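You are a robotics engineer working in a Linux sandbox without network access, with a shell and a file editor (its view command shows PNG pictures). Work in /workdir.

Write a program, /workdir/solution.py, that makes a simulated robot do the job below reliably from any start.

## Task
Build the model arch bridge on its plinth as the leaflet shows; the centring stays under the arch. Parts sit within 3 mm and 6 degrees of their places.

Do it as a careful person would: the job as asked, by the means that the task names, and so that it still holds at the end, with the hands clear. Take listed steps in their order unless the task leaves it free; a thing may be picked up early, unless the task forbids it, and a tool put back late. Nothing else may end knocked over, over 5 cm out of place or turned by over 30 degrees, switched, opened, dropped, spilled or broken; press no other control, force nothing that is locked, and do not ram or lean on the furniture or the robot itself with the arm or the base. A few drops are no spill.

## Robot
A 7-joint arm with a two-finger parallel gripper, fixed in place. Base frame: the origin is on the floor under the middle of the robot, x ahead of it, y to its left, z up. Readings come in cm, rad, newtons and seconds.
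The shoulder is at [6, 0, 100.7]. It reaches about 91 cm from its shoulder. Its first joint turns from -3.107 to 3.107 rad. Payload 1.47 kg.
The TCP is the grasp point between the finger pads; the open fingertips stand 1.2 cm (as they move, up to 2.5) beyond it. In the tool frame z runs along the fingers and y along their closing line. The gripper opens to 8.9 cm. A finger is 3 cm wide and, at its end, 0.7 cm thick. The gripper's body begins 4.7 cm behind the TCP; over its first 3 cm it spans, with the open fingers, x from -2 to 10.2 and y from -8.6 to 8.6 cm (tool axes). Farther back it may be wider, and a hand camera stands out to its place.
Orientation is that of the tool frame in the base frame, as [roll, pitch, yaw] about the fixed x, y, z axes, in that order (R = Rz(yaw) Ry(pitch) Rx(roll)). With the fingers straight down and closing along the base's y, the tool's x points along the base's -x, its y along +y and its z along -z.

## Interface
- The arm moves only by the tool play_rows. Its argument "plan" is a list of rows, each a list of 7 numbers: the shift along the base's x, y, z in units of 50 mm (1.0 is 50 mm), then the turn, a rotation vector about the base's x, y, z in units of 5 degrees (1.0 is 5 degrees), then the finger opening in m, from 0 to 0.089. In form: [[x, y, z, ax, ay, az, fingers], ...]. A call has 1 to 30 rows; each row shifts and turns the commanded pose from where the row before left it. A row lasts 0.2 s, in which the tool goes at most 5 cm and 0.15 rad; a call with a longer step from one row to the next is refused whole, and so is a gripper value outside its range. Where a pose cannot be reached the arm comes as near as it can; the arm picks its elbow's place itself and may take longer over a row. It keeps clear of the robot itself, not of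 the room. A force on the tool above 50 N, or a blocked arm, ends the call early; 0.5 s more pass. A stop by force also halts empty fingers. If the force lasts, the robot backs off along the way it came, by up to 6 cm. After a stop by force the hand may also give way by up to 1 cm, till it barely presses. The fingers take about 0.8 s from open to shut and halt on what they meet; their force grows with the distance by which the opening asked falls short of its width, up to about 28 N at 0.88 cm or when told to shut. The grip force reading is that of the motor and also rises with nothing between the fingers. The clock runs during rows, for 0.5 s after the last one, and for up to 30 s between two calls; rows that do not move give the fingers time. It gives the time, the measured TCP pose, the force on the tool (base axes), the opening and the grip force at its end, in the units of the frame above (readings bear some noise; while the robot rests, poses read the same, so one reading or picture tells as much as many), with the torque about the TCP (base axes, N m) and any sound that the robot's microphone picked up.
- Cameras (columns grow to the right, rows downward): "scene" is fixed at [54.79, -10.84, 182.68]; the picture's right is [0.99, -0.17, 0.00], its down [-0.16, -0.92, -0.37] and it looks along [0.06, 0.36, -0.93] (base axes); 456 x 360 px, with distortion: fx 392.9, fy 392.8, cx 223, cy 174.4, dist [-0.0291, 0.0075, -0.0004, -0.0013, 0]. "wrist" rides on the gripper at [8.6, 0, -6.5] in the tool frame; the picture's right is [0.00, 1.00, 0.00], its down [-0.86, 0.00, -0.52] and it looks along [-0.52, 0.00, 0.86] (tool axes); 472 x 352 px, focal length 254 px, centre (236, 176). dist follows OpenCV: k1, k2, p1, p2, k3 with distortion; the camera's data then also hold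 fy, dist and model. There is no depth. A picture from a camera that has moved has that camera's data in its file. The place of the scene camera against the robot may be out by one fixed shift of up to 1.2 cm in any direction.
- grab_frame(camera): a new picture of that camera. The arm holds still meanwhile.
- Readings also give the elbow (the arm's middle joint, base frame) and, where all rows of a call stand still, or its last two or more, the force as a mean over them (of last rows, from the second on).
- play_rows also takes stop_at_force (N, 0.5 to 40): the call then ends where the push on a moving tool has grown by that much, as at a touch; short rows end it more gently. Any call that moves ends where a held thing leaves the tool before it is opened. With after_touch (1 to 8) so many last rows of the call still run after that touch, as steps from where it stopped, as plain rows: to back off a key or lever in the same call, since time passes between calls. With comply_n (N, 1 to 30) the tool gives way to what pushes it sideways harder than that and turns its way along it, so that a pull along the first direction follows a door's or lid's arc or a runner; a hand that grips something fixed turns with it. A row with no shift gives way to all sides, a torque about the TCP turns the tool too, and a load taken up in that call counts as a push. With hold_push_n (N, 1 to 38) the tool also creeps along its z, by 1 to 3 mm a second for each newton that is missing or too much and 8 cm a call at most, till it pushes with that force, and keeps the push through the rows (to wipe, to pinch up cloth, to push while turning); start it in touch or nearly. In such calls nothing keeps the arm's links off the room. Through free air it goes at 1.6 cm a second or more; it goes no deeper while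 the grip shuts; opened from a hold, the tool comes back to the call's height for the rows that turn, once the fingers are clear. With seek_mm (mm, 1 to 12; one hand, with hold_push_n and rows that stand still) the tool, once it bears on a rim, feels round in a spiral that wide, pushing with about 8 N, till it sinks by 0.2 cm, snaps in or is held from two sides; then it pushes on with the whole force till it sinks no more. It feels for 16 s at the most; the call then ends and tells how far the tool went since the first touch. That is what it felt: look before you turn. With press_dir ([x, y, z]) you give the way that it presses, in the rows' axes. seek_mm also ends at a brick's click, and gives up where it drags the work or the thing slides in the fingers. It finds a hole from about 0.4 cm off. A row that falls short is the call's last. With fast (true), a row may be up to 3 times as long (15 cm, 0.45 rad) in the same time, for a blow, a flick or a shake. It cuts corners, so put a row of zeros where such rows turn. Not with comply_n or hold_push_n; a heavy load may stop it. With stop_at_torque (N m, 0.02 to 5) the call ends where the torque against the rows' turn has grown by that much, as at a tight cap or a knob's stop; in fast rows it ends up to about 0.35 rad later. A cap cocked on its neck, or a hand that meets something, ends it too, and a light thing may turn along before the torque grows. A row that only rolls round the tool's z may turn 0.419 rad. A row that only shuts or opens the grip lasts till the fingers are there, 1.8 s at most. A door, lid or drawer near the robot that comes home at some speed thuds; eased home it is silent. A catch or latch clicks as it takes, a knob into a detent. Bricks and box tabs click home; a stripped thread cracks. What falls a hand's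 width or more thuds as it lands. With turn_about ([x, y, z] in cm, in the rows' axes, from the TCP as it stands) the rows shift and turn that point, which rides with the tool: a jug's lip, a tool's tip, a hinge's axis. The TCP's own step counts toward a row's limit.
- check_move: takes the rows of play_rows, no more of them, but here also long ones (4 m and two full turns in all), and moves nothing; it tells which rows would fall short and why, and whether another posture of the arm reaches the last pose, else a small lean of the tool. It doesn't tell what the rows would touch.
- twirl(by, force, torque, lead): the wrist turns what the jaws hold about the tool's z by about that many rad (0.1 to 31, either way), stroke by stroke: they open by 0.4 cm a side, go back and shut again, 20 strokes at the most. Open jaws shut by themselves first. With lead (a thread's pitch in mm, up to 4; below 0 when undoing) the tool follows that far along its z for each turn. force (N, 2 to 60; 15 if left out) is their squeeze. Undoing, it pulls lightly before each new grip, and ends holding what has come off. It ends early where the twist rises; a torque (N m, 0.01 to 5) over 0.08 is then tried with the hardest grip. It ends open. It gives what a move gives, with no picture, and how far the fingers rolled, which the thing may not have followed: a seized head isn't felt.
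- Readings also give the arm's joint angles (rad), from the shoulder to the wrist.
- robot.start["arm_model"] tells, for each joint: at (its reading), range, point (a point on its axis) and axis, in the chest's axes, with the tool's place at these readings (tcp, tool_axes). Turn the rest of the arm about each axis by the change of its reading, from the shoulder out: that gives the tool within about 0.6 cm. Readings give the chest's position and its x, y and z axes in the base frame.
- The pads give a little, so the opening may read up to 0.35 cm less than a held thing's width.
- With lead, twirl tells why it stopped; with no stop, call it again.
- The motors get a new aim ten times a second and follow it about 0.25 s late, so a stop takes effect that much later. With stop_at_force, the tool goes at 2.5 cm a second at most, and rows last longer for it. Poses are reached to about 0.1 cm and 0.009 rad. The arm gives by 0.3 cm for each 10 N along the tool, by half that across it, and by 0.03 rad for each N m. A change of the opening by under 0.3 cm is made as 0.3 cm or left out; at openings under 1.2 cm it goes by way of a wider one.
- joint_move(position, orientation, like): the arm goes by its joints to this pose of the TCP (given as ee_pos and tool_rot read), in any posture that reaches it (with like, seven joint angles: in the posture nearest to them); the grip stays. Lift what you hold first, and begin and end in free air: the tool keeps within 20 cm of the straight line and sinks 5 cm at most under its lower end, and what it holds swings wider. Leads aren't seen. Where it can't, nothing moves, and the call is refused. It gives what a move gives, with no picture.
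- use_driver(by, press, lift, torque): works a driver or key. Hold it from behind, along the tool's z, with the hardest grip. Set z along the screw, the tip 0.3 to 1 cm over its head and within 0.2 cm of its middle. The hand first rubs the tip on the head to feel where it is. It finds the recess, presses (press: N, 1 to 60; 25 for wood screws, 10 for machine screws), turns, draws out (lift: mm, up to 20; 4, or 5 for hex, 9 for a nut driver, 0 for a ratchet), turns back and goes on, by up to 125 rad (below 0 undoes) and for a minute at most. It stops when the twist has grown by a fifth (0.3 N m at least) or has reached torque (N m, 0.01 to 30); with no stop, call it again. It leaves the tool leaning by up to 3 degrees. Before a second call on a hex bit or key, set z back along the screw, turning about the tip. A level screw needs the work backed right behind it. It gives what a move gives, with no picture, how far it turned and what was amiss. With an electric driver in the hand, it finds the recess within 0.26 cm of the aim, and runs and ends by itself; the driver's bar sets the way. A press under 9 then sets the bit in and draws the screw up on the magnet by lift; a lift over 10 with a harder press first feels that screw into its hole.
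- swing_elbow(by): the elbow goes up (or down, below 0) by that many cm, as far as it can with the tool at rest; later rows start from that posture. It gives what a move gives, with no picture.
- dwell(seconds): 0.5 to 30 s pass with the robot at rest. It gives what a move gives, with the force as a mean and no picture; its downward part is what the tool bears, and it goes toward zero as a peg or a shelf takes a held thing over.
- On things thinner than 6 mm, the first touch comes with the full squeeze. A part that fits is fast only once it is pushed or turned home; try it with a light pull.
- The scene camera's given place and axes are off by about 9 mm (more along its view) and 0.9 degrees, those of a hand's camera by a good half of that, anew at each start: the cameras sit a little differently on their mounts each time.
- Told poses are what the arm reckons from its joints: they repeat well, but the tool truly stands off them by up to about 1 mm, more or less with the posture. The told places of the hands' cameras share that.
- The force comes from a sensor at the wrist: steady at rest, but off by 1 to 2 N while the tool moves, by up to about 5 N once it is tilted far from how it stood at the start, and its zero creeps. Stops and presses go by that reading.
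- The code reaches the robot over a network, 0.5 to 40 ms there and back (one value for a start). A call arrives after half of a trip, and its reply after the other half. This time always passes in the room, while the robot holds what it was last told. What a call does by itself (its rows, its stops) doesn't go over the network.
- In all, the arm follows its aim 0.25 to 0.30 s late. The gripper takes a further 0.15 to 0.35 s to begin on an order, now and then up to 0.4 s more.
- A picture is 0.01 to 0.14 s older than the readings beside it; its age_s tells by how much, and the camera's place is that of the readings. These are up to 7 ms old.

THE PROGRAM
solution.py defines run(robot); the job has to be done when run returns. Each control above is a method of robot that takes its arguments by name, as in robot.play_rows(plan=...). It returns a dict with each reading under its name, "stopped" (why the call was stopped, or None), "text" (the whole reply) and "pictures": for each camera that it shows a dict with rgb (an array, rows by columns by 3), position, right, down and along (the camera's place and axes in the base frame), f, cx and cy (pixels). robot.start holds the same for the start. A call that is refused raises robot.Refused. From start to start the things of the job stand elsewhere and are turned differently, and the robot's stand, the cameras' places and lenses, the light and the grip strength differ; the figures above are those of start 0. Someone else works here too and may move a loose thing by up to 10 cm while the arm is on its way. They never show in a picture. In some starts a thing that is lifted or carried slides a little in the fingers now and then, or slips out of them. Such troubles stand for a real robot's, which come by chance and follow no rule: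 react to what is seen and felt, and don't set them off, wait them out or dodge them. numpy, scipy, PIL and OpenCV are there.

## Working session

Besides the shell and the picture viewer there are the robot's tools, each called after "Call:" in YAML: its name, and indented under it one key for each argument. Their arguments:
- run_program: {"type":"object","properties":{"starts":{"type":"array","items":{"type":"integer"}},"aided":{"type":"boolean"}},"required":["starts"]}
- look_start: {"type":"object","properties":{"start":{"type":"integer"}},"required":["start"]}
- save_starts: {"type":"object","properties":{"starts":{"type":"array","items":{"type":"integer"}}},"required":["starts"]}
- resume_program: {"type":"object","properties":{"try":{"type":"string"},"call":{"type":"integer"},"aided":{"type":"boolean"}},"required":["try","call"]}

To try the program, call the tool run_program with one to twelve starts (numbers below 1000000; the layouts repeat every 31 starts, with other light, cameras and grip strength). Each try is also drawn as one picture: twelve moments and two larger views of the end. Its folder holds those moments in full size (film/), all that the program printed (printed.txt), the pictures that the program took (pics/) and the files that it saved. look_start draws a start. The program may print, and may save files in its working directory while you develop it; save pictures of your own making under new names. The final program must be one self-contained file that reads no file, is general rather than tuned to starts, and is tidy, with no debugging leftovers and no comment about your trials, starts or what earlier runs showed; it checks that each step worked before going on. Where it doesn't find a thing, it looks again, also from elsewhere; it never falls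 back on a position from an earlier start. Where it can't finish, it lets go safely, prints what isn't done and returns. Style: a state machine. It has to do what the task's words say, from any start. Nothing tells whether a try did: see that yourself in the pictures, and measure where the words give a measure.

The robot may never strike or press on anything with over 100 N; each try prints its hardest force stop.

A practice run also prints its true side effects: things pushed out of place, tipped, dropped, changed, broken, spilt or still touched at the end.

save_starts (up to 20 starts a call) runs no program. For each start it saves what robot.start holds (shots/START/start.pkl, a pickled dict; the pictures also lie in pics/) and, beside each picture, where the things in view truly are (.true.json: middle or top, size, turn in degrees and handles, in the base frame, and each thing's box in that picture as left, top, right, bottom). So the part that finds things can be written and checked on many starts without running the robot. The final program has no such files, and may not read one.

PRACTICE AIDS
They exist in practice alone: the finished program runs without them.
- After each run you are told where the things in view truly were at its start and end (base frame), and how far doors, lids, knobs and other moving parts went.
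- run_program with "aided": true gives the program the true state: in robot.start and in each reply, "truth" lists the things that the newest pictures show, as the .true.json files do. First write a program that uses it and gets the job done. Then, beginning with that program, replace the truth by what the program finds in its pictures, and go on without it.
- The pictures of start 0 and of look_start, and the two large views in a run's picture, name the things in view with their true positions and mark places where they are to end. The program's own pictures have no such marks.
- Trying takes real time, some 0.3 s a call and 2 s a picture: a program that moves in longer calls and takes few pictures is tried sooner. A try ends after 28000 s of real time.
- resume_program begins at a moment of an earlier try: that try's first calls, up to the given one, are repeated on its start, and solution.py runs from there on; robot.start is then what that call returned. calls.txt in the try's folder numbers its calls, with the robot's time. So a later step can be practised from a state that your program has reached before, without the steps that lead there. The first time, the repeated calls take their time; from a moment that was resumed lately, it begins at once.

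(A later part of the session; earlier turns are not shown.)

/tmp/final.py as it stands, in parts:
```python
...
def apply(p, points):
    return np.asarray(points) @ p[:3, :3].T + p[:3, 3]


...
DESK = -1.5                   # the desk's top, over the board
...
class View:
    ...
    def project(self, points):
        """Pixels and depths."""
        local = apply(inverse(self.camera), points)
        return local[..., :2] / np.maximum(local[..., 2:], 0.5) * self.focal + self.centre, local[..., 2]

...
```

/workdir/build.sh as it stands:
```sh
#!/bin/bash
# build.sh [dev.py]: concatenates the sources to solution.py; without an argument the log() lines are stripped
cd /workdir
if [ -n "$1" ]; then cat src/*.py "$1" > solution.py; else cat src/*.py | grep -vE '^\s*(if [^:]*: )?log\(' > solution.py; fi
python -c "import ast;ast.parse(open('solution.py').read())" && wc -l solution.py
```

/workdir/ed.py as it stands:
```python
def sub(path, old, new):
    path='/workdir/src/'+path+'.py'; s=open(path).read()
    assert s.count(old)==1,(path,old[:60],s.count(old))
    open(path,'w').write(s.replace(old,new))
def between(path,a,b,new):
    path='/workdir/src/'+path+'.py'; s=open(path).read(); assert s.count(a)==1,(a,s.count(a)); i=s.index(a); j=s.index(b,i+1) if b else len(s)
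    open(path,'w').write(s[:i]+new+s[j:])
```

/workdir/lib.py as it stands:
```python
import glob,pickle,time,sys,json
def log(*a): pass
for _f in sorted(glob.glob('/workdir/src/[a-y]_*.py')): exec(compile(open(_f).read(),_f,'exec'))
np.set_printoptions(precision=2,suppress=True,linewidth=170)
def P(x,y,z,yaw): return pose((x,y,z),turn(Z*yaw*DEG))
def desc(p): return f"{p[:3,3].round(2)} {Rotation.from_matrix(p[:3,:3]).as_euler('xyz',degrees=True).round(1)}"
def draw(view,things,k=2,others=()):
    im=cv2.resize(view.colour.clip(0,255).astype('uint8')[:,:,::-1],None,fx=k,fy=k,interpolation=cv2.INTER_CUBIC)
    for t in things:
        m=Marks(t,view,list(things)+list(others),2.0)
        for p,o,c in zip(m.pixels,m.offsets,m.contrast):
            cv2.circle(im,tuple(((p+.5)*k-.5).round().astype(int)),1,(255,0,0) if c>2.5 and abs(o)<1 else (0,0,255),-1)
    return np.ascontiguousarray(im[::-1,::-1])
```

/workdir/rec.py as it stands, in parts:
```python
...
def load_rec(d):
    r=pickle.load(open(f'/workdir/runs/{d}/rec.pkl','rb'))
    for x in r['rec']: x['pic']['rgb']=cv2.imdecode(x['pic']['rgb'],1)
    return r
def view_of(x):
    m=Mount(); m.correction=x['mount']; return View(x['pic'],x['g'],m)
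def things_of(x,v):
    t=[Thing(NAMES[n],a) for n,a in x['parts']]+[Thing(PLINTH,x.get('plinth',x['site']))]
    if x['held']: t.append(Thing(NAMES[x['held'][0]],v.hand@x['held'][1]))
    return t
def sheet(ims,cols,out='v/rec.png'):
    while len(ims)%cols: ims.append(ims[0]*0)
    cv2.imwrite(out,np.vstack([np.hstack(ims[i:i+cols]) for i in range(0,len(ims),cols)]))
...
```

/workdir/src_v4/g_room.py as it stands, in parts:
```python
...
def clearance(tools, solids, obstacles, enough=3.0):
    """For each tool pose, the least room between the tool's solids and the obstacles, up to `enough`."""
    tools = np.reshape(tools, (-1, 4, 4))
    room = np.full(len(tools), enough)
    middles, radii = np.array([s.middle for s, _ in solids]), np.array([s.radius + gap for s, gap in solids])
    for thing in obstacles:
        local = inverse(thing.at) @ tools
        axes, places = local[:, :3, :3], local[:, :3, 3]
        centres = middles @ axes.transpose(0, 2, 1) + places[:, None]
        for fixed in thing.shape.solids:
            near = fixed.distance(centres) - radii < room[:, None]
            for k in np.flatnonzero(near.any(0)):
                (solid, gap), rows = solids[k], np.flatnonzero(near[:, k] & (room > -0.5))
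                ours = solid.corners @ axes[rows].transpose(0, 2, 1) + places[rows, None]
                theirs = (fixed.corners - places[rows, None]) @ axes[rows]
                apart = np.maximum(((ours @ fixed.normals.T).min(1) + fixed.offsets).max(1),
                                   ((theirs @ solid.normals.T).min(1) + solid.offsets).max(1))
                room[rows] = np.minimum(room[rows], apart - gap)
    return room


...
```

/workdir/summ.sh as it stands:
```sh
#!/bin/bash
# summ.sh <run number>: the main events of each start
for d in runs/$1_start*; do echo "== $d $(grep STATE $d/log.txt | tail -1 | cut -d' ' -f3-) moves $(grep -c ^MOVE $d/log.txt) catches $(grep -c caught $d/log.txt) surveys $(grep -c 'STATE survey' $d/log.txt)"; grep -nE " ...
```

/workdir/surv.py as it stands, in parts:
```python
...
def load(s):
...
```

```bash
cd /workdir && python - <<'E'
from ed import *
sub('g_room',"room = np.full(len(tools), enough)","room = np.full(len(tools), enough, float)")
E
export OMP_NUM_THREADS=1; (timeout 570 python t_fake.py 0 1 2 3 5 6 > v/reg/a.txt 2>&1 & timeout 570 python t_fake.py 16 19 24 25 26 29 > v/reg/b.txt 2>&1; wait); cat v/reg/a.txt v/reg/b.txt | grep -v "y/z" | cut -c1-330
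```

```text
layout 0
The bridge stands.
   moves 10 troubles 0 time 421 legs 25 | pier[37, 7, 5]>[-24, 5, 5][ 0. -0.  1.] k25 t53/69 ASKEW14
   cpu 74
layout 1
The bridge stands.
   moves 9 troubles 0 time 408 legs 24 | 
   cpu 46
layout 2
The bridge stands.
   moves 10 troubles 0 time 421 legs 27 | stone[37, 0, 1]>[-22, 5, 2][-1.   0.   0.2] k124 t59/31
   cpu 57
layout 3
The bridge stands.
   moves 10 troubles 0 time 414 legs 21 | stone[20, -1, 1]>[20, -11, 1][ 0. -0.  1.] k255 t9/9
   cpu 76
layout 5
   FAKE posture jump [-0.01 -0.    0.23  2.09 -0.01  1.07  0.99] [ 1.09  0.   -0.87  2.1  -0.01  1.05  0.99]
The bridge stands.
   moves 9 troubles 0 time 370 legs 15 | 
   cpu 59
layout 6
The bridge stands.
   moves 13 troubles 0 time 506 legs 31 | pier[29, 20, 1]>[24, -1, 2][-0.  1.  0.] k240 t50/49 ASKEW13 ; pier[24, -1, 2]>[24, -1, 5][-0. -0.  1.] k146 t10/79 ; stone[35, -11, 1]>[-22, -5, 1][-0. -0.  1.] k251 t21/29 ; stone[37, 0, 0]>[-28, -1, 2][1.  0.  0.2] k29 t32/32
   cpu 129
layout 16
The bridge stands.
   moves 11 troubles 0 time 472 legs 37 | pier[24, 19, 1]>[-42, -9, 1][ 0. -1.  0.] k232 t50/49 ASKEW14 ; pier[-42, -9, 1]>[-42, -9, 4][0. 0. 1.] k126 t10/79
   cpu 101
layout 19
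The bridge stands.
   moves 10 troubles 0 time 417 legs 23 | pier[-31, 18, 1]>[-28, -3, 2][ 0. -1.  0.] k165 t20/20
   cpu 49
layout 24
The bridge stands.
   moves 10 troubles 0 time 406 legs 23 | stone[38, -2, 0]>[20, -11, 2][ 1.  -0.   0.2] k112 t32/32
   cpu 57
layout 25
The bridge stands.
   moves 9 troubles 0 time 364 legs 22 | 
   cpu 59
layout 26
The bridge stands.
   moves 10 troubles 0 time 437 legs 29 | pier[29, 19, 1]>[-42, -3, 1][-0. -1.  0.] k232 t50/50
   cpu 64
layout 29
The bridge stands.
   moves 11 troubles 0 time 455 legs 31 | pier[33, 16, 4]>[24, 3, 5][0. 0. 1.] k147 t69/69 ASKEW29 ; stone[35, -17, 1]>[-22, -5, 1][ 0. -0.  1.] k257 t3/29
   cpu 91
```

```bash
cd /workdir && ls shots/0 shots/0/pics; python - <<'E'
import json,glob,numpy as np,collections
D=collections.defaultdict(list)
for s in range(31):
    T=[]
    for f in glob.glob(f'shots/{s}/**/*.true.json',recursive=True):
        j=json.load(open(f)); T+= j if isinstance(j,list) else j.get('things',[])
    pl=[t for t in T if t['name']=='bridge plinth']
    if not pl: continue
    pl=pl[0]; a=np.radians(pl['yaw']); R=np.array([[np.cos(a),np.sin(a)],[-np.sin(a),np.cos(a)]])
    for t in T:
        if t['name'] in('bridge pier','arch stone','keystone','roadway','arch centring','bridge plinth','model board') or 'centre' not in t: continue
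        p=R@(np.array(t['centre'][:2])-pl['centre'][:2]); D[t['name']].append((int(round(p[0])),int(round(p[1])),tuple(t.get('size',()))))
for n,v in D.items():
    w=[x for x in v if abs(x[0])<70 and x[1]<30]
    if w: print(n,w[0][2],sorted(set((x[0],x[1]) for x in w)))
E
```

```text
shots/0:
pics
start.pkl

shots/0/pics:
000_scene.json
000_scene.png
000_scene.true.json
000_wrist.json
000_wrist.png
000_wrist.true.json
bridge leaflet (42.0, 19.3, 26.5) [(0, 22), (0, 23)]
loan card (12.7, 7.6, 0.1) [(-41, 17)]
```

```bash
cd /workdir && cat > t_x.py <<'E'
from rec import *
ims=[]
for run,ids in (('018_start140',(6,10,7)),('018_start138',(6,11,9))):
    r=load_rec(run)['rec']
    for i in ids:
        v=view_of(r[i]); im=v.colour.clip(0,255).astype('uint8')[:,:,::-1].copy(); site=r[14]['site']; v.mount.correction=r[14]['mount']
        for sx in (-1,1):
            pts=np.array([(x*sx,y,DESK) for x,y in ((35,-17.5),(49.5,-17.5),(49.5,11.5),(35,11.5))]); px,dp=v.project(apply(site,pts))
            if dp.min()>3: cv2.polylines(im,[px.round().astype(np.int32)],True,(255,0,255),1)
        ims.append(np.ascontiguousarray(im[::-1,::-1]))
sheet(ims,3)
E
python t_x.py; ./build.sh dev.py
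```

```text
2079 solution.py
```

View /workdir/v/rec.png

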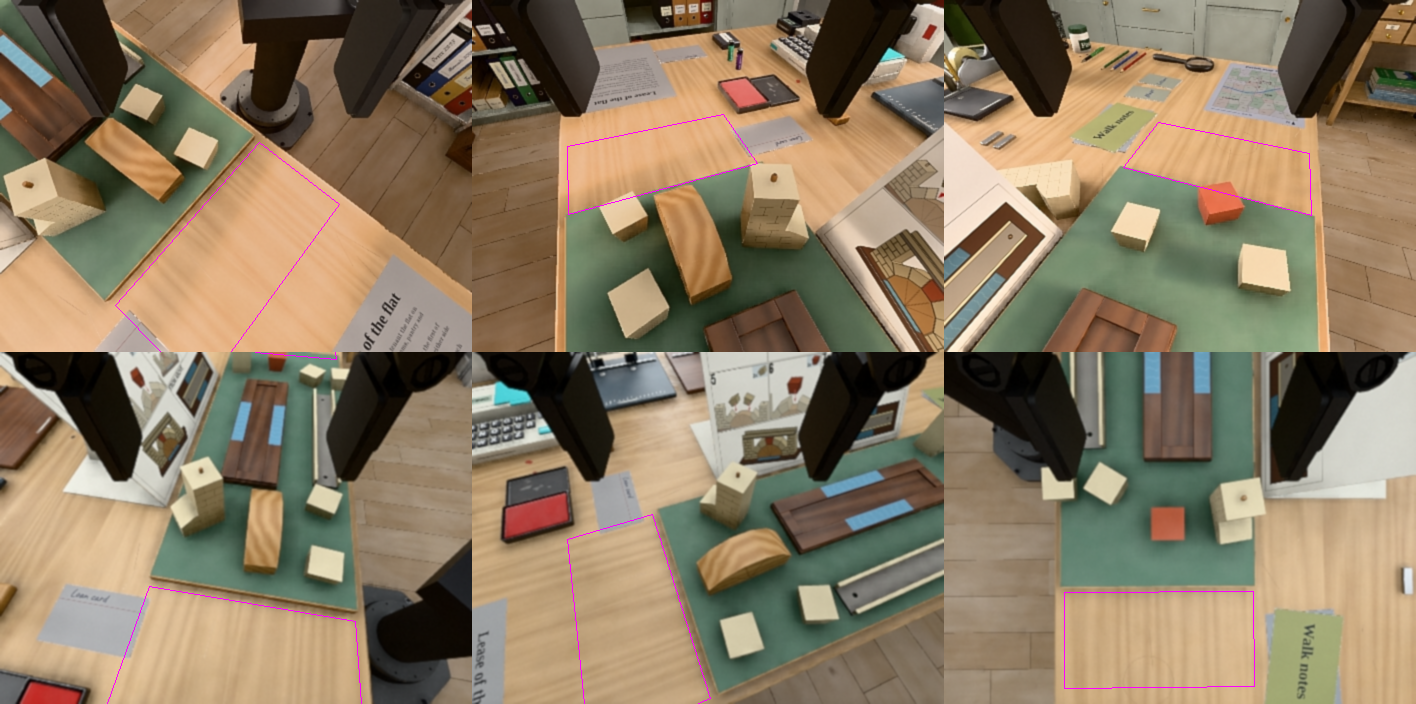

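Call:
run_program:
  starts: [171,181,161,155,184,174]
  aided: true

```text
start 171: the program ran to its end; ended at 806 s after 450 calls; force stops 0; side effects: none; picture: runs/020_start171/film.png
truly, at the start (base frame, cm): bridge pier middle [42.6, 59.7, 86.8], turned -158.0 degrees; bridge pier middle [84.5, 35.5, 82.2], turned -11.0 degrees; arch centring middle [34.3, 54.1, 84.7], turned -42.0 degrees; arch stone middle [26.0, 53.3, 82.9], turned -121.0 degrees; arch stone middle [33.3, 45.9, 82.9], turned -121.0 degrees; arch stone middle [72.9, 24.7, 82.9], turned -131.0 degrees; arch stone middle [62.2, 14.8, 82.9], turned 144.0 degrees; keystone middle [71.6, 14.3, 83.1], turned -11.0 degrees; roadway middle [44.9, 30.1, 82.4], turned -44.0 degrees; model board middle [52.0, 37.1, 80.7], turned -45.0 degrees
truly, at the end (base frame, cm): bridge pier middle [61.2, 32.1, 88.0], turned -46.0 degrees; bridge pier middle [47.1, 46.4, 88.0], turned 134.0 degrees; arch centring middle [54.2, 39.2, 85.9], turned 135.0 degrees; arch stone middle [58.7, 34.6, 87.5], turned 134.0 degrees; arch stone middle [56.7, 36.7, 89.7], turned -46.0 degrees; arch stone middle [49.6, 43.8, 87.5], turned -46.0 degrees; arch stone middle [51.7, 41.8, 89.6], turned 134.0 degrees; keystone middle [54.1, 39.2, 90.6], turned 134.0 degrees; roadway middle [54.2, 39.2, 93.4], turned 135.0 degrees; model board middle [52.0, 37.1, 80.7], turned -45.0 degrees; bridge plinth middle [54.1, 39.2, 82.3], turned -46.0 degrees; bridge leaflet middle [69.6, 54.8, 93.3], turned -45.0 degrees
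truly, parts that move: label printer print key slides from 0 (shut) to 3 (open) mm: -0 at the start, -0 to -0 on the way, -0 at the end
The bridge stands.

start 181: the program ran to its end; ended at 750 s after 429 calls; force stops 0; side effects: none; picture: runs/020_start181/film.png
truly, at the start (base frame, cm): bridge pier middle [35.1, 53.7, 86.8], turned -130.0 degrees; bridge pier middle [80.7, 25.4, 82.2], turned -7.0 degrees; arch centring middle [27.2, 47.0, 84.7], turned -42.0 degrees; arch stone middle [19.8, 40.9, 82.9], turned 60.0 degrees; arch stone middle [23.6, 33.9, 82.9], turned 65.0 degrees; arch stone middle [56.4, 13.2, 82.9], turned 26.0 degrees; arch stone middle [63.9, 3.3, 82.9], turned -102.0 degrees; keystone middle [67.9, 14.3, 83.1], turned 156.0 degrees; roadway middle [37.8, 23.0, 82.4], turned -44.0 degrees; model board middle [44.9, 30.1, 80.7], turned -45.0 degrees; bridge plinth middle [47.0, 32.2, 82.3], turned -45.0 degrees
truly, at the end (base frame, cm): bridge pier middle [40.0, 39.3, 88.0], turned 135.0 degrees; bridge pier middle [54.2, 25.1, 88.0], turned -45.0 degrees; arch centring middle [47.0, 32.2, 85.9], turned -45.0 degrees; arch stone middle [49.6, 29.8, 89.6], turned 135.0 degrees; arch stone middle [51.6, 27.7, 87.5], turned 135.0 degrees; arch stone middle [42.6, 36.9, 87.6], turned 135.0 degrees; arch stone middle [44.6, 34.8, 89.7], turned 135.0 degrees; keystone middle [47.1, 32.3, 90.6], turned -45.0 degrees; roadway middle [47.1, 32.1, 93.4], turned 135.0 degrees; model board middle [44.9, 30.1, 80.7], turned -45.0 degrees; bridge plinth middle [47.1, 32.2, 82.3], turned -45.0 degrees; bridge leaflet middle [62.6, 47.7, 93.3], turned -45.0 degrees
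truly, parts that move: label printer print key slides from 0 (shut) to 3 (open) mm: -0 at the start, -0 to -0 on the way, -0 at the end
approach: a part is no longer where it was
The bridge stands.

start 161: the program ran to its end; ended at 840 s after 454 calls; force stops 0; side effects: none; picture: runs/020_start161/film.png
truly, at the start (base frame, cm): bridge pier middle [44.8, 40.5, 86.8], turned 76.0 degrees; bridge pier middle [91.8, 15.3, 82.2], turned 123.0 degrees; arch centring middle [35.9, 37.0, 84.7], turned 124.0 degrees; arch stone middle [26.2, 30.3, 82.9], turned 24.0 degrees; arch stone middle [32.5, 24.9, 82.9], turned -50.0 degrees; arch stone middle [63.4, 1.7, 82.9], turned 7.0 degrees; arch stone middle [74.9, -10.8, 82.4], turned -95.0 degrees; keystone middle [84.1, -4.4, 81.8], turned -59.0 degrees; roadway middle [48.4, 12.4, 82.4], turned -44.0 degrees; model board middle [55.5, 19.4, 80.7], turned -45.0 degrees; bridge plinth middle [57.6, 21.6, 82.3], turned -45.0 degrees
truly, at the end (base frame, cm): bridge pier middle [50.5, 28.6, 88.0], turned 135.0 degrees; bridge pier middle [64.7, 14.4, 88.0], turned -45.0 degrees; arch centring middle [57.6, 21.5, 85.9], turned 135.0 degrees; arch stone middle [60.1, 18.9, 89.6], turned 135.0 degrees; arch stone middle [62.2, 16.9, 87.5], turned -45.0 degrees; arch stone middle [55.1, 24.0, 89.6], turned 135.0 degrees; arch stone middle [53.1, 26.1, 87.5], turned 135.0 degrees; keystone middle [57.7, 21.5, 90.6], turned 135.0 degrees; roadway middle [57.6, 21.5, 93.4], turned -45.0 degrees; model board middle [55.5, 19.4, 80.7], turned -45.0 degrees; bridge plinth middle [57.6, 21.5, 82.3], turned -45.0 degrees; bridge leaflet middle [73.6, 37.6, 93.3], turned -45.0 degrees
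The bridge stands.

start 155: the program ran to its end; ended at 754 s after 436 calls; force stops 0; side effects: none; picture: runs/020_start155/film.png
truly, at the start (base frame, cm): bridge pier middle [49.1, 52.0, 86.8], turned 135.0 degrees; bridge pier middle [95.7, 7.9, 86.2], turned 149.0 degrees; arch centring middle [42.9, 44.5, 84.7], turned 125.0 degrees; arch stone middle [33.4, 37.1, 82.9], turned 38.0 degrees; arch stone middle [41.4, 34.3, 82.9], turned -48.0 degrees; arch stone middle [67.7, 3.5, 82.9], turned 69.0 degrees; arch stone middle [76.0, 8.0, 82.9], turned 126.0 degrees; keystone middle [84.4, 5.0, 83.1], turned 133.0 degrees; roadway middle [55.5, 19.4, 82.4], turned -44.0 degrees
truly, at the end (base frame, cm): bridge pier middle [71.8, 21.5, 88.0], turned -45.0 degrees; bridge pier middle [57.7, 35.9, 88.0], turned 134.0 degrees; arch centring middle [64.7, 28.7, 85.9], turned -46.0 degrees; arch stone middle [67.3, 26.2, 89.6], turned 135.0 degrees; arch stone middle [69.4, 24.2, 87.5], turned -45.0 degrees; arch stone middle [60.3, 33.4, 87.5], turned 134.0 degrees; arch stone middle [62.3, 31.3, 89.7], turned -46.0 degrees; keystone middle [64.8, 28.7, 90.6], turned 134.0 degrees; roadway middle [64.9, 28.7, 93.4], turned -46.0 degrees; model board middle [62.6, 26.5, 80.7], turned -45.0 degrees; bridge plinth middle [64.8, 28.7, 82.3], turned -46.0 degrees; bridge leaflet middle [80.2, 44.2, 93.3], turned -45.0 degrees
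truly, parts that move: label printer print key slides from 0 (shut) to 3 (open) mm: -0 at the start, -0 to -0 on the way, -0 at the end
approach: the arm refused a move (it found no way there; nothing moved)
The bridge stands.

start 184: the program ran to its end; ended at 712 s after 402 calls; force stops 0; side effects: none; picture: runs/020_start184/film.png
truly, at the start (base frame, cm): bridge pier middle [53.8, 44.9, 86.8], turned 134.0 degrees; bridge pier middle [95.8, 12.6, 85.3], turned 161.0 degrees; arch centring middle [41.4, 40.0, 84.7], turned -42.0 degrees; arch stone middle [30.5, 36.8, 82.9], turned 114.0 degrees; arch stone middle [44.2, 45.9, 82.9], turned 140.0 degrees; arch stone middle [80.3, -2.3, 82.9], turned -32.0 degrees; arch stone middle [74.5, -11.6, 82.4], turned -129.0 degrees; keystone middle [69.9, 4.4, 83.1], turned -49.0 degrees; roadway middle [52.0, 15.9, 82.4], turned -44.0 degrees; bridge plinth middle [61.2, 25.1, 82.3], turned -45.0 degrees; model board middle [59.0, 23.0, 80.7], turned -45.0 degrees
truly, at the end (base frame, cm): bridge pier middle [68.3, 18.0, 88.0], turned -45.0 degrees; bridge pier middle [54.0, 32.2, 88.0], turned 135.0 degrees; arch centring middle [61.1, 25.2, 85.9], turned -45.0 degrees; arch stone middle [56.5, 29.7, 87.5], turned -45.0 degrees; arch stone middle [58.6, 27.6, 89.7], turned -45.0 degrees; arch stone middle [63.6, 22.6, 89.6], turned -45.0 degrees; arch stone middle [65.7, 20.5, 87.5], turned 135.0 degrees; keystone middle [61.2, 25.2, 90.6], turned 135.0 degrees; roadway middle [61.1, 25.0, 93.4], turned -45.0 degrees; bridge plinth middle [61.1, 25.1, 82.3], turned -45.0 degrees; model board middle [59.0, 23.0, 80.7], turned -45.0 degrees; bridge leaflet middle [76.7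, 40.6, 93.3], turned -45.0 degrees
truly, parts that move: label printer print key slides from 0 (shut) to 3 (open) mm: -0 at the start, -0 to -0 on the way, -0 at the end
take: the pier isn't seen in the fingers
The bridge stands.

start 174: the program ran to its end; ended at 668 s after 387 calls; force stops 0; side effects: none; picture: runs/020_start174/film.png
truly, at the start (base frame, cm): bridge pier middle [48.5, 63.0, 82.2], turned -70.0 degrees; bridge pier middle [77.6, 15.5, 86.8], turned 51.0 degrees; arch centring middle [43.6, 43.4, 84.7], turned -136.0 degrees; arch stone middle [28.3, 40.3, 82.9], turned -51.0 degrees; arch stone middle [33.9, 36.3, 82.9], turned -79.0 degrees; arch stone middle [62.2, 8.2, 82.9], turned 34.0 degrees; arch stone middle [68.2, -2.3, 82.9], turned 146.0 degrees; keystone middle [73.8, 4.9, 83.1], turned -61.0 degrees; roadway middle [48.4, 19.4, 82.4], turned -44.0 degrees; bridge plinth middle [57.6, 28.6, 82.3], turned -45.0 degrees; model board middle [55.5, 26.5, 80.7], turned -45.0 degrees
truly, at the end (base frame, cm): bridge pier middle [64.7, 21.5, 88.0], turned -45.0 degrees; bridge pier middle [50.5, 35.7, 88.0], turned 135.0 degrees; arch centring middle [57.7, 28.6, 85.9], turned -45.0 degrees; arch stone middle [62.2, 24.0, 87.6], turned -45.0 degrees; arch stone middle [53.1, 33.1, 87.5], turned 135.0 degrees; arch stone middle [55.2, 31.1, 89.6], turned -45.0 degrees; arch stone middle [60.2, 26.1, 89.7], turned -45.0 degrees; keystone middle [57.7, 28.6, 90.6], turned 135.0 degrees; roadway middle [57.7, 28.6, 93.4], turned -45.0 degrees; model board middle [55.5, 26.5, 80.7], turned -45.0 degrees; bridge plinth middle [57.6, 28.6, 82.3], turned -45.0 degrees; bridge leaflet middle [73.2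, 44.2, 93.3], turned -45.0 degrees
truly, parts that move: label printer print key slides from 0 (shut) to 3 (open) mm: -0 at the start, -0 to -0 on the way, -0 at the end; label printer delete key slides from 0 (shut) to 3 (open) mm: -0 at the start, -0 to -0 on the way, -0 at the end
take: the pier doesn't come up
The bridge stands.
```

```bash
cd /workdir && rm -rf src_v5 && cp -r src src_v5; ./summ.sh 020 4 | cut -c1-140; grep -n -B8 -A3 "TROUBLE" runs/020_start155/log.txt | grep -vE "refit|picture" | cut -c1-210; grep -n -B12 -A1 "TROUBLE" runs/020_start184/log.txt | grep -vE "refit" | cut -c1-210
```

```text
== runs/020_start155 745.500 [real 1553 cpu 170 call 422] moves 12 catches 0 surveys 1
414:TROUBLE the arm refused a move (it found no way there; nothing moved)
566:JUDGE worst 1.9
== runs/020_start161 831.500 [real 1774 cpu 229 call 441] moves 13 catches 0 surveys 1
588:JUDGE worst 1.1
== runs/020_start171 794.100 [real 1642 cpu 190 call 438] moves 11 catches 0 surveys 1
564:JUDGE worst 1.8
== runs/020_start174 655.200 [real 1371 cpu 136 call 375] moves 10 catches 0 surveys 1
104:TROUBLE the pier doesn't come up
497:JUDGE worst 1.2
== runs/020_start181 737.500 [real 1553 cpu 160 call 416] moves 11 catches 1 surveys 1
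275:TROUBLE a part is no longer where it was
542:JUDGE worst 1.6
== runs/020_start184 702.600 [real 1460 cpu 156 call 388] moves 10 catches 0 surveys 1
106:TROUBLE the pier isn't seen in the fingers
514:JUDGE worst 1.5
406-table ['right upper stone'] [[1.33]]
407-MOVE arch stone mid[-28.05 -16.16   1.4 ] rpy[ -0.8  -2.4 -96.5] err[ 0.13 -0.18  0.06] -> right upper stone kind 56 open 6.2 | z[ 0.02  0.3  -0.95] x[-0.1 -0.9 -0.3] tcp[-28.1 -17.2   3.5] | z[-0.07  0.   
408-STATE approach 574.800 [real 1198 cpu 149 call 314]
409-  route 2
410-  refused 3 [-0.15  -0.501  0.845  2.347  0.7    0.922  2.367] [-0.271 -0.864  1.1    2.459  0.911  0.997  2.774]
411-  refused 2 [-0.202 -0.681  0.972  2.405  0.798  0.951  2.581] [-0.271 -0.864  1.1    2.459  0.911  0.997  2.774]
412-  refused 1 [-0.202 -0.681  0.972  2.405  0.798  0.951  2.581] [-0.237 -0.772  1.036  2.432  0.854  0.974  2.678]
413-  refused 0 [-0.202 -0.681  0.972  2.405  0.798  0.951  2.581] [-0.219 -0.727  1.004  2.418  0.826  0.962  2.629]
414:TROUBLE the arm refused a move (it found no way there; nothing moved)
415-STATE recover 583.600 [real 1213 cpu 149 call 317]
416-STATE inspect 584.700 [real 1214 cpu 149 call 318]
94-STATE approach 146.800 [real 375 cpu 79 call 77]
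95-  route 2
96-picture #19 call82 cam[30.6  0.  20.8]
98-  part pier mid[33.4  15.56  3.84] rpy[  -0.     0.4 -155. ] err[ 0.02 -0.05  0.02] 0.827
99-picture #20 call85 cam[31.1  6.6 18.5]
101-  part pier mid[33.37 15.55  3.86] rpy[   0.1    0.3 -154.8] err[-0.   -0.03  0.04] 0.849
102-STATE take 190.100 [real 430 cpu 79 call 86]
103-  width 4.120 24.400 [-0.2  1.   0.4]
104-picture #21 call90 cam[31.5 10.3 20. ]
105-  held [0.09, 0.12, 0.13, 0.16, 0.3, 0.28, 0.29, 0.41] [-0.216  0.751 -0.439 -0.472  0.02   0.163]
106:TROUBLE the pier isn't seen in the fingers
107-STATE recover 194.400 [real 440 cpu 80 call 90]
```

```bash
cd /workdir && sed -n 107,128p runs/020_start184/log.txt | grep -v refit | cut -c1-200; grep -n "MOVE pier" runs/020_start184/log.txt | cut -c1-330; cat > t_x.py <<'E'
from rec import *
r=load_rec('020_start184')['rec']
ims=[draw(view_of(r[i]),things_of(r[i],view_of(r[i])),1.2) for i in (20,21)]
sheet(ims,2)
E
python t_x.py
```

```text
STATE recover 194.400 [real 440 cpu 80 call 90]
STATE put_aside 201.600 [real 456 cpu 80 call 92]
  access [2.127] [5.92]
  route 2
  gap 0.041
STATE release 208.800 [real 473 cpu 80 call 95]
STATE inspect 212.900 [real 478 cpu 80 call 97]
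  route 2
picture #22 call101 cam[ 30.  -11.8  22.1]
picture #23 call104 cam[21.9  3.4 28.5]
  plinth 197.000 [0.94, 0.9] [ 0.031 -0.07  -0.     0.     0.    -0.002]
  steady [-0.044  0.005  0.013  0.     0.001 -0.   ] 0.887 222.000 [0.91 0.85]
  steady [-0.013 -0.009 -0.    -0.001 -0.    -0.   ] 0.862 110.000 [0.89 0.83]
picture #24 call107 cam[23.8  3.3 34.3]
picture #25 call110 cam[ 20.7 -18.2  26.5]
picture #26 call113 cam[ 4.  -4.7 26.5]
47:MOVE pier mid[-19.19   8.84   5.38] rpy[  0.1  -0.  178.4] err[-0.   -0.03  0.12] -> right pier kind 118 open 5.9 | z[-0. -0. -1.] x[-0. -1.  0.] tcp[-20.6   8.9   7. ] | z[-0. -0. -1.] x[-0.  1. -0.] tcp[11.5 -0.   8.1]
93:MOVE pier mid[33.36 15.54  3.93] rpy[  -0.1    0.5 -155.1] err[-0.03 -0.03  0.11] -> pier mid[24.   3.   5.3] rpy[   0.    0. -150.] err[12.   -7.72 -1.19] kind 147 open 8.9 | ASKEW z[ 0.09  0.94 -0.34] x[0.  0.3 0.9] tcp[32.3 13.2  7.5] | z[-0.47  0.81 -0.34] x[-0.2  0.3  0.9] tcp[23.6  0.7  8.8]
140:MOVE pier mid[24.59  4.    5.34] rpy[  -0.     0.3 -178.8] err[ 0.02 -0.03  0.05] -> left pier kind 21 open 6.2 | z[ 0.5   0.01 -0.86] x[0.9 0.  0.5] tcp[23.9  4.   7.7] | z[ 0.5  -0.   -0.87] x[ 0.9 -0.   0.5] tcp[-10.6  -0.1   8.8]
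```

View /workdir/v/rec.png

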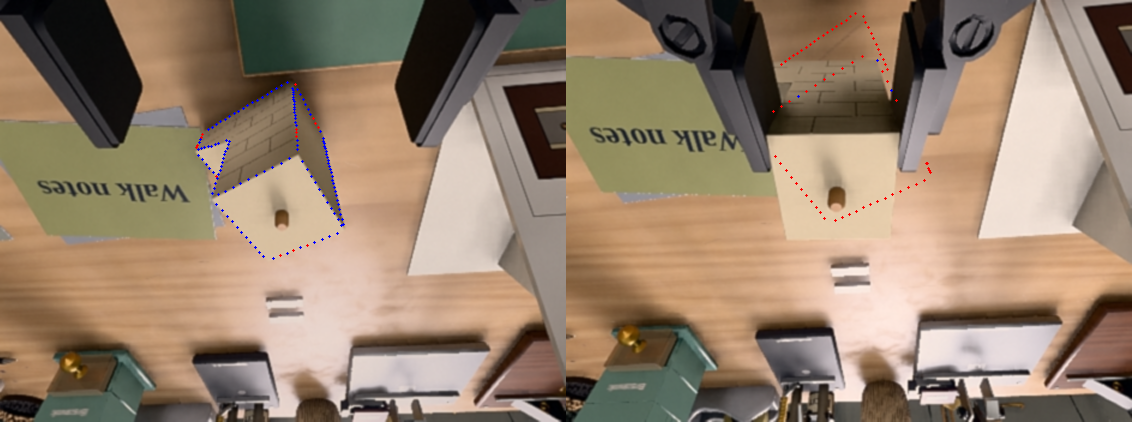

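```bash
cd /workdir; ls; cat build.sh; wc -l src/*
```

```text
build.sh
data
dev.py
ed.py
exp1.py
exp2.py
exp3.py
exp4.py
exp5.py
exp6.py
fing.py
geo.py
lay
lib.py
mk_exp6.py
mklay.py
mont.py
pics
rec.py
runs
shots
show.py
show2.py
solution.py
src
src_v1
src_v2
src_v3
src_v4
src_v5
start0
summ.sh
surv.py
t_acc.py
t_board.py
t_built.py
t_col.py
t_drop.py
t_e.py
t_fake.py
t_far.py
t_far2.py
t_find.py
t_kin.py
t_lean.py
t_plan.py
t_r.py
t_route.py
t_route2.py
t_rw.py
t_state.py
t_steps.py
t_trav.py
t_x.py
v
#!/bin/bash
# build.sh [dev.py]: concatenates the sources to solution.py; without an argument the log() lines are stripped
cd /workdir
if [ -n "$1" ]; then cat src/*.py "$1" > solution.py; else cat src/*.py | grep -vE '^\s*(if [^:]*: )?log\(' > solution.py; fi
python -c "import ast;ast.parse(open('solution.py').read())" && wc -l solution.py
    89 src/a_head.py
    94 src/b_kin.py
   132 src/c_shape.py
   128 src/d_kit.py
   213 src/e_see.py
    60 src/f_find.py
   153 src/f_parts.py
    49 src/g_room.py
   210 src/h_arm.py
   116 src/i_grips.py
   215 src/j_bench.py
   212 src/k_plan.py
   334 src/m_job.py
  2005 total
```

```bash
cd /workdir; cat src/j_bench.py
```

```text
# ---------------------------------------------------------------- keeping track of the parts

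# Wished-for views: the place looked at (x, y), the distance, the camera's side and its tilt (degrees).
PLINTH_VIEWS = [(0, 0, 29, -10, 0), (0, 0, 29, -60, 30), (0, 0, 29, -90, -15), (0, 0, 29, -170, -10),
                (0, 0, 29, 120, 40)]
SIDE_VIEWS = [(-29, 0, 36, -170, 0), (29, 0, 34, -160, 0), (29, 0, 38, -90, 0), (29, 0, 36, -20, 15),
              (-29, 0, 34, -20, 5), (-29, 0, 38, -90, 0)]
EVERYWHERE = ((-48, 48), (-21, 28))
SLIDES = [(0, 0, 0), (0, 0.6, 0), (0, 1.2, 0), (0.6, 0, 0), (-0.6, 0, 0), (0.5, 0.5, 0), (-0.5, 0.5, 0),
          (0, 0.3, 0.15), (0, 0.3, -0.15), (0, 0.3, 0.3), (0, 0.3, -0.3)]
SLIDING = (0.3, 0.3, 1e-4, 1e-5, 1e-5, 0.02)
PIER_SET_IN = 0.3             # a pier is set down this far short of the end of the pocket, and then slid there


class Bench:
    """Where the site and the parts are."""

    def __init__(self, arm):
        self.arm, self.site, self.plinth = arm, np.eye(4), Thing(PLINTH, np.eye(4))
        self.parts, self.lost, self.newest = [], [], None
        self.plinth_astray, self.leaflet = False, LEAFLET

    def on_site(self, *shapes):
        return [Thing(shape, self.site) for shape in shapes]

    def fixtures(self):
        return self.on_site(BOARD, DESK_TOP, self.leaflet) + [self.plinth]

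    def missing(self):
        counts = {shape: count - sum(part.shape is shape for part in self.parts) for shape, count in KIT.items()}
        return {shape: count for shape, count in counts.items() if count}

    def obstacles(self, but=None):
        unseen = self.on_site(UNSEEN) if sum(self.missing().values()) > (self.arm.held is not None) else []
        return self.fixtures() + self.on_site(DESK_THINGS) + unseen + [part for part in self.parts if part is not but]

    def part_in(self, slot):
        """The part that sits well in the slot, if any; more is asked of the one that has just been set."""
        for part in self.parts:
            limits = (0.22, 4 * DEG) if part is self.newest else (0.29, 5.5 * DEG)
            if part.shape is slot.shape and np.all(np.less(slot.miss(self.plinth, part), limits)):
                return part
        return None

    def built(self):
        return [part for part in map(self.part_in, SLOTS) if part]

    def fitted(self, slot, target):
        """The pose to let a part down to, given the parts that are there."""
        along, middle = self.plinth.at[:3, 0], self.plinth.at[:3, 3]
        if slot.shape is PIER:
            return shifted(target, -PIER_SET_IN * target[:3, 0])
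        piers = [part for part in self.built() if part.shape is PIER]
        if slot.shape is ROADWAY:
            left, right = (apply(pier.at, (PEG_X - PIER_X, 0, PIER_TOP)) for pier in piers)
            way = unit(right - left) * np.sign(target[:3, 0] @ along)
            return pose((left + right) / 2, turn(np.cross(target[:3, 0], way)) @ target[:3, :3])
        between = np.mean([pier.at[:3, 3] for pier in piers], axis=0) - middle
        outwards = np.sign((target[:3, 3] - middle) @ along) * (slot.shape is STONE)
        return shifted(target, (between @ along + 0.04 * outwards) * along)

    def look(self, x, y, distance, yaw, tilt, z=1.0, obstacles=None):
        """A picture of a place of the site frame, with the camera on the side `yaw` (degrees) if it can be."""
        heading = np.arctan2(self.site[1, 0], self.site[0, 0])
        return self.arm.look(apply(self.site, (x, y, z)), distance, heading + yaw * DEG, tilt * DEG,
                             obstacles or self.obstacles())

    def find_site(self, scene_picture, side):
        """Finds the plinth, and from its looks how the hand camera sits; gives the pictures taken."""
        shoulder, mount, plinth = self.arm.kinematics.shoulder, self.arm.mount, self.plinth
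        self.site, score = guess_site([scene_picture], shoulder)
        if score < 0.15:
            raise Trouble("the scene camera doesn't show the board")
        views = [self.look(0, -2, 46, side, 0, obstacles=self.on_site(UNSURE))]
        plinth.at = guess_site([self.arm.last_picture], shoulder)[0]
        fit([plinth], views, reaches=(10, 7, 5, 3, 2), spread=(2, 2, 2, 0.01, 0.01, 0.1))
        log("overview", agreement(plinth, views))
        if agreement(plinth, views)[0] < 0.6:
            raise Trouble("the hand camera doesn't show the plinth")
        self.site = plinth.at
        views += [self.look(*wish) for wish in PLINTH_VIEWS]
        ray, results = unit(self.site[:3, 3] - views[0].camera[:3, 3]), []
        for depth in (0, -1.2, 1.2, -2.4, 2.4, -3.6, 3.6):
            plinth.at, mount.correction = shifted(self.site, depth * ray), np.eye(4)
            for view in views:
                view.slack = np.zeros(6)
            fit([plinth], views, reaches=(12, 9, 6, 4, 3, 2, 1.5), slack=ARM_NOISE, calibrate=True)
            results.append((agreement(plinth, views)[0], plinth.at, mount.correction, [view.slack for view in views]))
        score, plinth.at, mount.correction, slacks = max(results, key=lambda result: result[0])
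        self.site = plinth.at
        log("site", [round(r[0], 2) for r in results], self.site[:3, 3], difference(np.eye(4), mount.correction))
        if score < 0.65:
            raise Trouble("the pictures of the plinth don't agree")
        for view, slack in zip(views, slacks):
            view.slack = slack
        return views

    def showing(self, part, views, share=0.4):
        others = [other for other in self.parts if other is not part] + self.on_site(LEAFLET)
        return [view for view in views if view.shows(apply(part.at, part.shape.core), others).mean() > share]

    def refit(self, part, views, spread=(0.3, 0.06)):
        """The part as the views show it, and how well they do (None if they show too little of it).

        A part in its slot counts as shifted only where the views clearly say so.
        """
        views, rivals = self.showing(part, views), []
        others = [other for other in self.parts if other is not part] + self.on_site(LEAFLET) + [self.plinth]
        if not views:
            return part, None
        inertia = 0.0 if part not in self.built() else 0.06 if part is self.newest else 0.2
        for bonus, reaches, spread in ((inertia, (2, 1.5), (0.03, 0.006)), (0.0, (6, 4, 2.5, 1.5), spread)):
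            seen = Thing(part.shape, part.at)
            fit([seen], views, others, reaches=reaches, spread=spread)
            score, marks = agreement(seen, views, others)
            if marks <= 25:
                break
            rivals.append((score + bonus, seen, score))
        return max(rivals, key=lambda rival: rival[0], default=(0, part, None))[1:]

    def forget(self, part):
        self.parts.remove(part)
        self.lost.append(part)

    def update(self, views, least=LIKELY):
        """Measures the parts that the views show, and forgets those that aren't where they were."""
        for part in list(self.parts):
            seen, score = self.refit(part, views)
            if score is not None: log("  refit", part.shape.name, score, difference(part.at, seen.at))
            if score is not None and score < least:
                self.forget(part)
            elif score is not None and len(self.showing(part, views)) > 1:
                part.at = seen.at

    def find_missing(self, views, region, seed):
        """Searches the views for the missing parts; each find has to hold its own in a second, closer search."""
        def search(count, region, hints, seed):
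            return find_parts(shape, count, views, self.site, self.fixtures(), self.parts, region, hints, seed)

        for shape, count in self.missing().items():
            hints = [part.at for part in self.lost if part.shape is shape]
            hints += [self.plinth.at @ slot.ways[0] for slot in SLOTS if slot.shape is shape]
            for part in search(count, region, hints, seed):
                x, y, _ = apply(inverse(self.site), part.middle)
                self.parts += search(1, ((x - 2, x + 2.1), (y - 2, y + 2.1)), [part.at], seed + 1)
                log("found", self.parts[-1])
        if not self.missing():
            self.lost = []

    def follow_plinth(self, views):
        """Measures the plinth, which slides easily and takes the parts on it along."""
        score, marks = agreement(self.plinth, views, self.parts)
        if marks < 100:
            return
        rivals = [(max(score + 0.05, 0.5), self.plinth.at)]
        for start in [self.plinth.at] + (guess_plinth(self.plinth.at, views) if score < 0.4 else []):
            seen = Thing(PLINTH, start)
            fit([seen], views, self.parts, reaches=(8, 5, 3, 2, 1.5), spread=SLIDING)
            rivals.append((agreement(seen, views, self.parts)[0], seen.at))
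        at = max(rivals, key=lambda rival: rival[0])[1]
        log("  plinth", marks, [r[0] for r in rivals], difference(np.eye(4), inverse(self.site) @ at))
        for part in [part for part in self.parts if self.on_plinth(part)]:
            part.at = at @ inverse(self.plinth.at) @ part.at
        self.plinth.at = at

    def on_plinth(self, part):
        return self.plinth.distance(np.r_[part.middle[:2], self.plinth.at[2, 3]]) < 0.5

    def steady(self, view, slack=ARM_NOISE):
        """Corrects the view's pose by what it shows of the plinth and of the parts on it."""
        held, built = self.arm.held, self.built()
        landmarks = [Thing(thing.shape, thing.at) for thing in [self.plinth] + built]
        others = [part for part in self.parts if part not in built]
        others += [Thing(held.shape, view.hand @ held.at)] if held else []
        fit(landmarks, [view], others, reaches=(4, 2.5, 1.5), spread=FIXED, slack=slack)
        scores, marks = np.transpose([agreement(thing, [view], landmarks + others) for thing in landmarks])
        log("  steady", view.slack, scores @ marks / (marks.sum() + 1e-9), marks.sum(), scores.round(2))
        self.plinth_astray |= marks.sum() > 60 and scores @ marks < 0.45 * marks.sum()

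    def review(self, views):
        """Measures all that the views show."""
        self.follow_plinth(views)
        for view in views:
            self.steady(view)
        self.update(views)

    def measure_held(self, view, turning=None):
        """Finds how the held part sits in the fingers.

        It has most likely stayed put; else it has slid and turned between the pads, or been `turning` as they shut.
        """
        held, hand, others = self.arm.held, view.hand, self.parts + [self.plinth]

        def tried(at, spread):
            part = Thing(held.shape, hand @ at)
            fit([part], [view], others, reaches=(8, 5, 3, 2, 1.5), spread=spread, axes=hand[:3, :3])
            return agreement(part, [view], others)[0], inverse(hand) @ part.at

        stayed = tried(held.at, (0.1, 0.1, 0.1, 0.01, 0.02, 0.01))
        rivals = [(stayed[0] + 0.05, stayed[1])]
        if turning is not None:
            rivals += [tried(nudged(held.at, part * difference(held.at, turning)), (0.4, 0.1))
                       for part in np.linspace(0, 1, 7)]
        elif stayed[0] < 0.88:
            centre = apply(held.at, held.shape.middle) * [0, 0, 1]
            for x, z, angle in SLIDES:
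                slid = pose(centre + (x, 0, z), about_y(angle)) @ pose(-centre) @ held.at
                rivals.append(tried(slid, (0.4, 0.1, 0.4, 0.01, 0.08, 0.01)))
        score, at = max(rivals, key=lambda rival: rival[0])
        log("  held", [round(r[0], 2) for r in rivals], difference(held.at, at))
        if score < 0.45:
            raise Trouble(f"the {held.shape.name} isn't seen in the fingers")
        held.at = at
```

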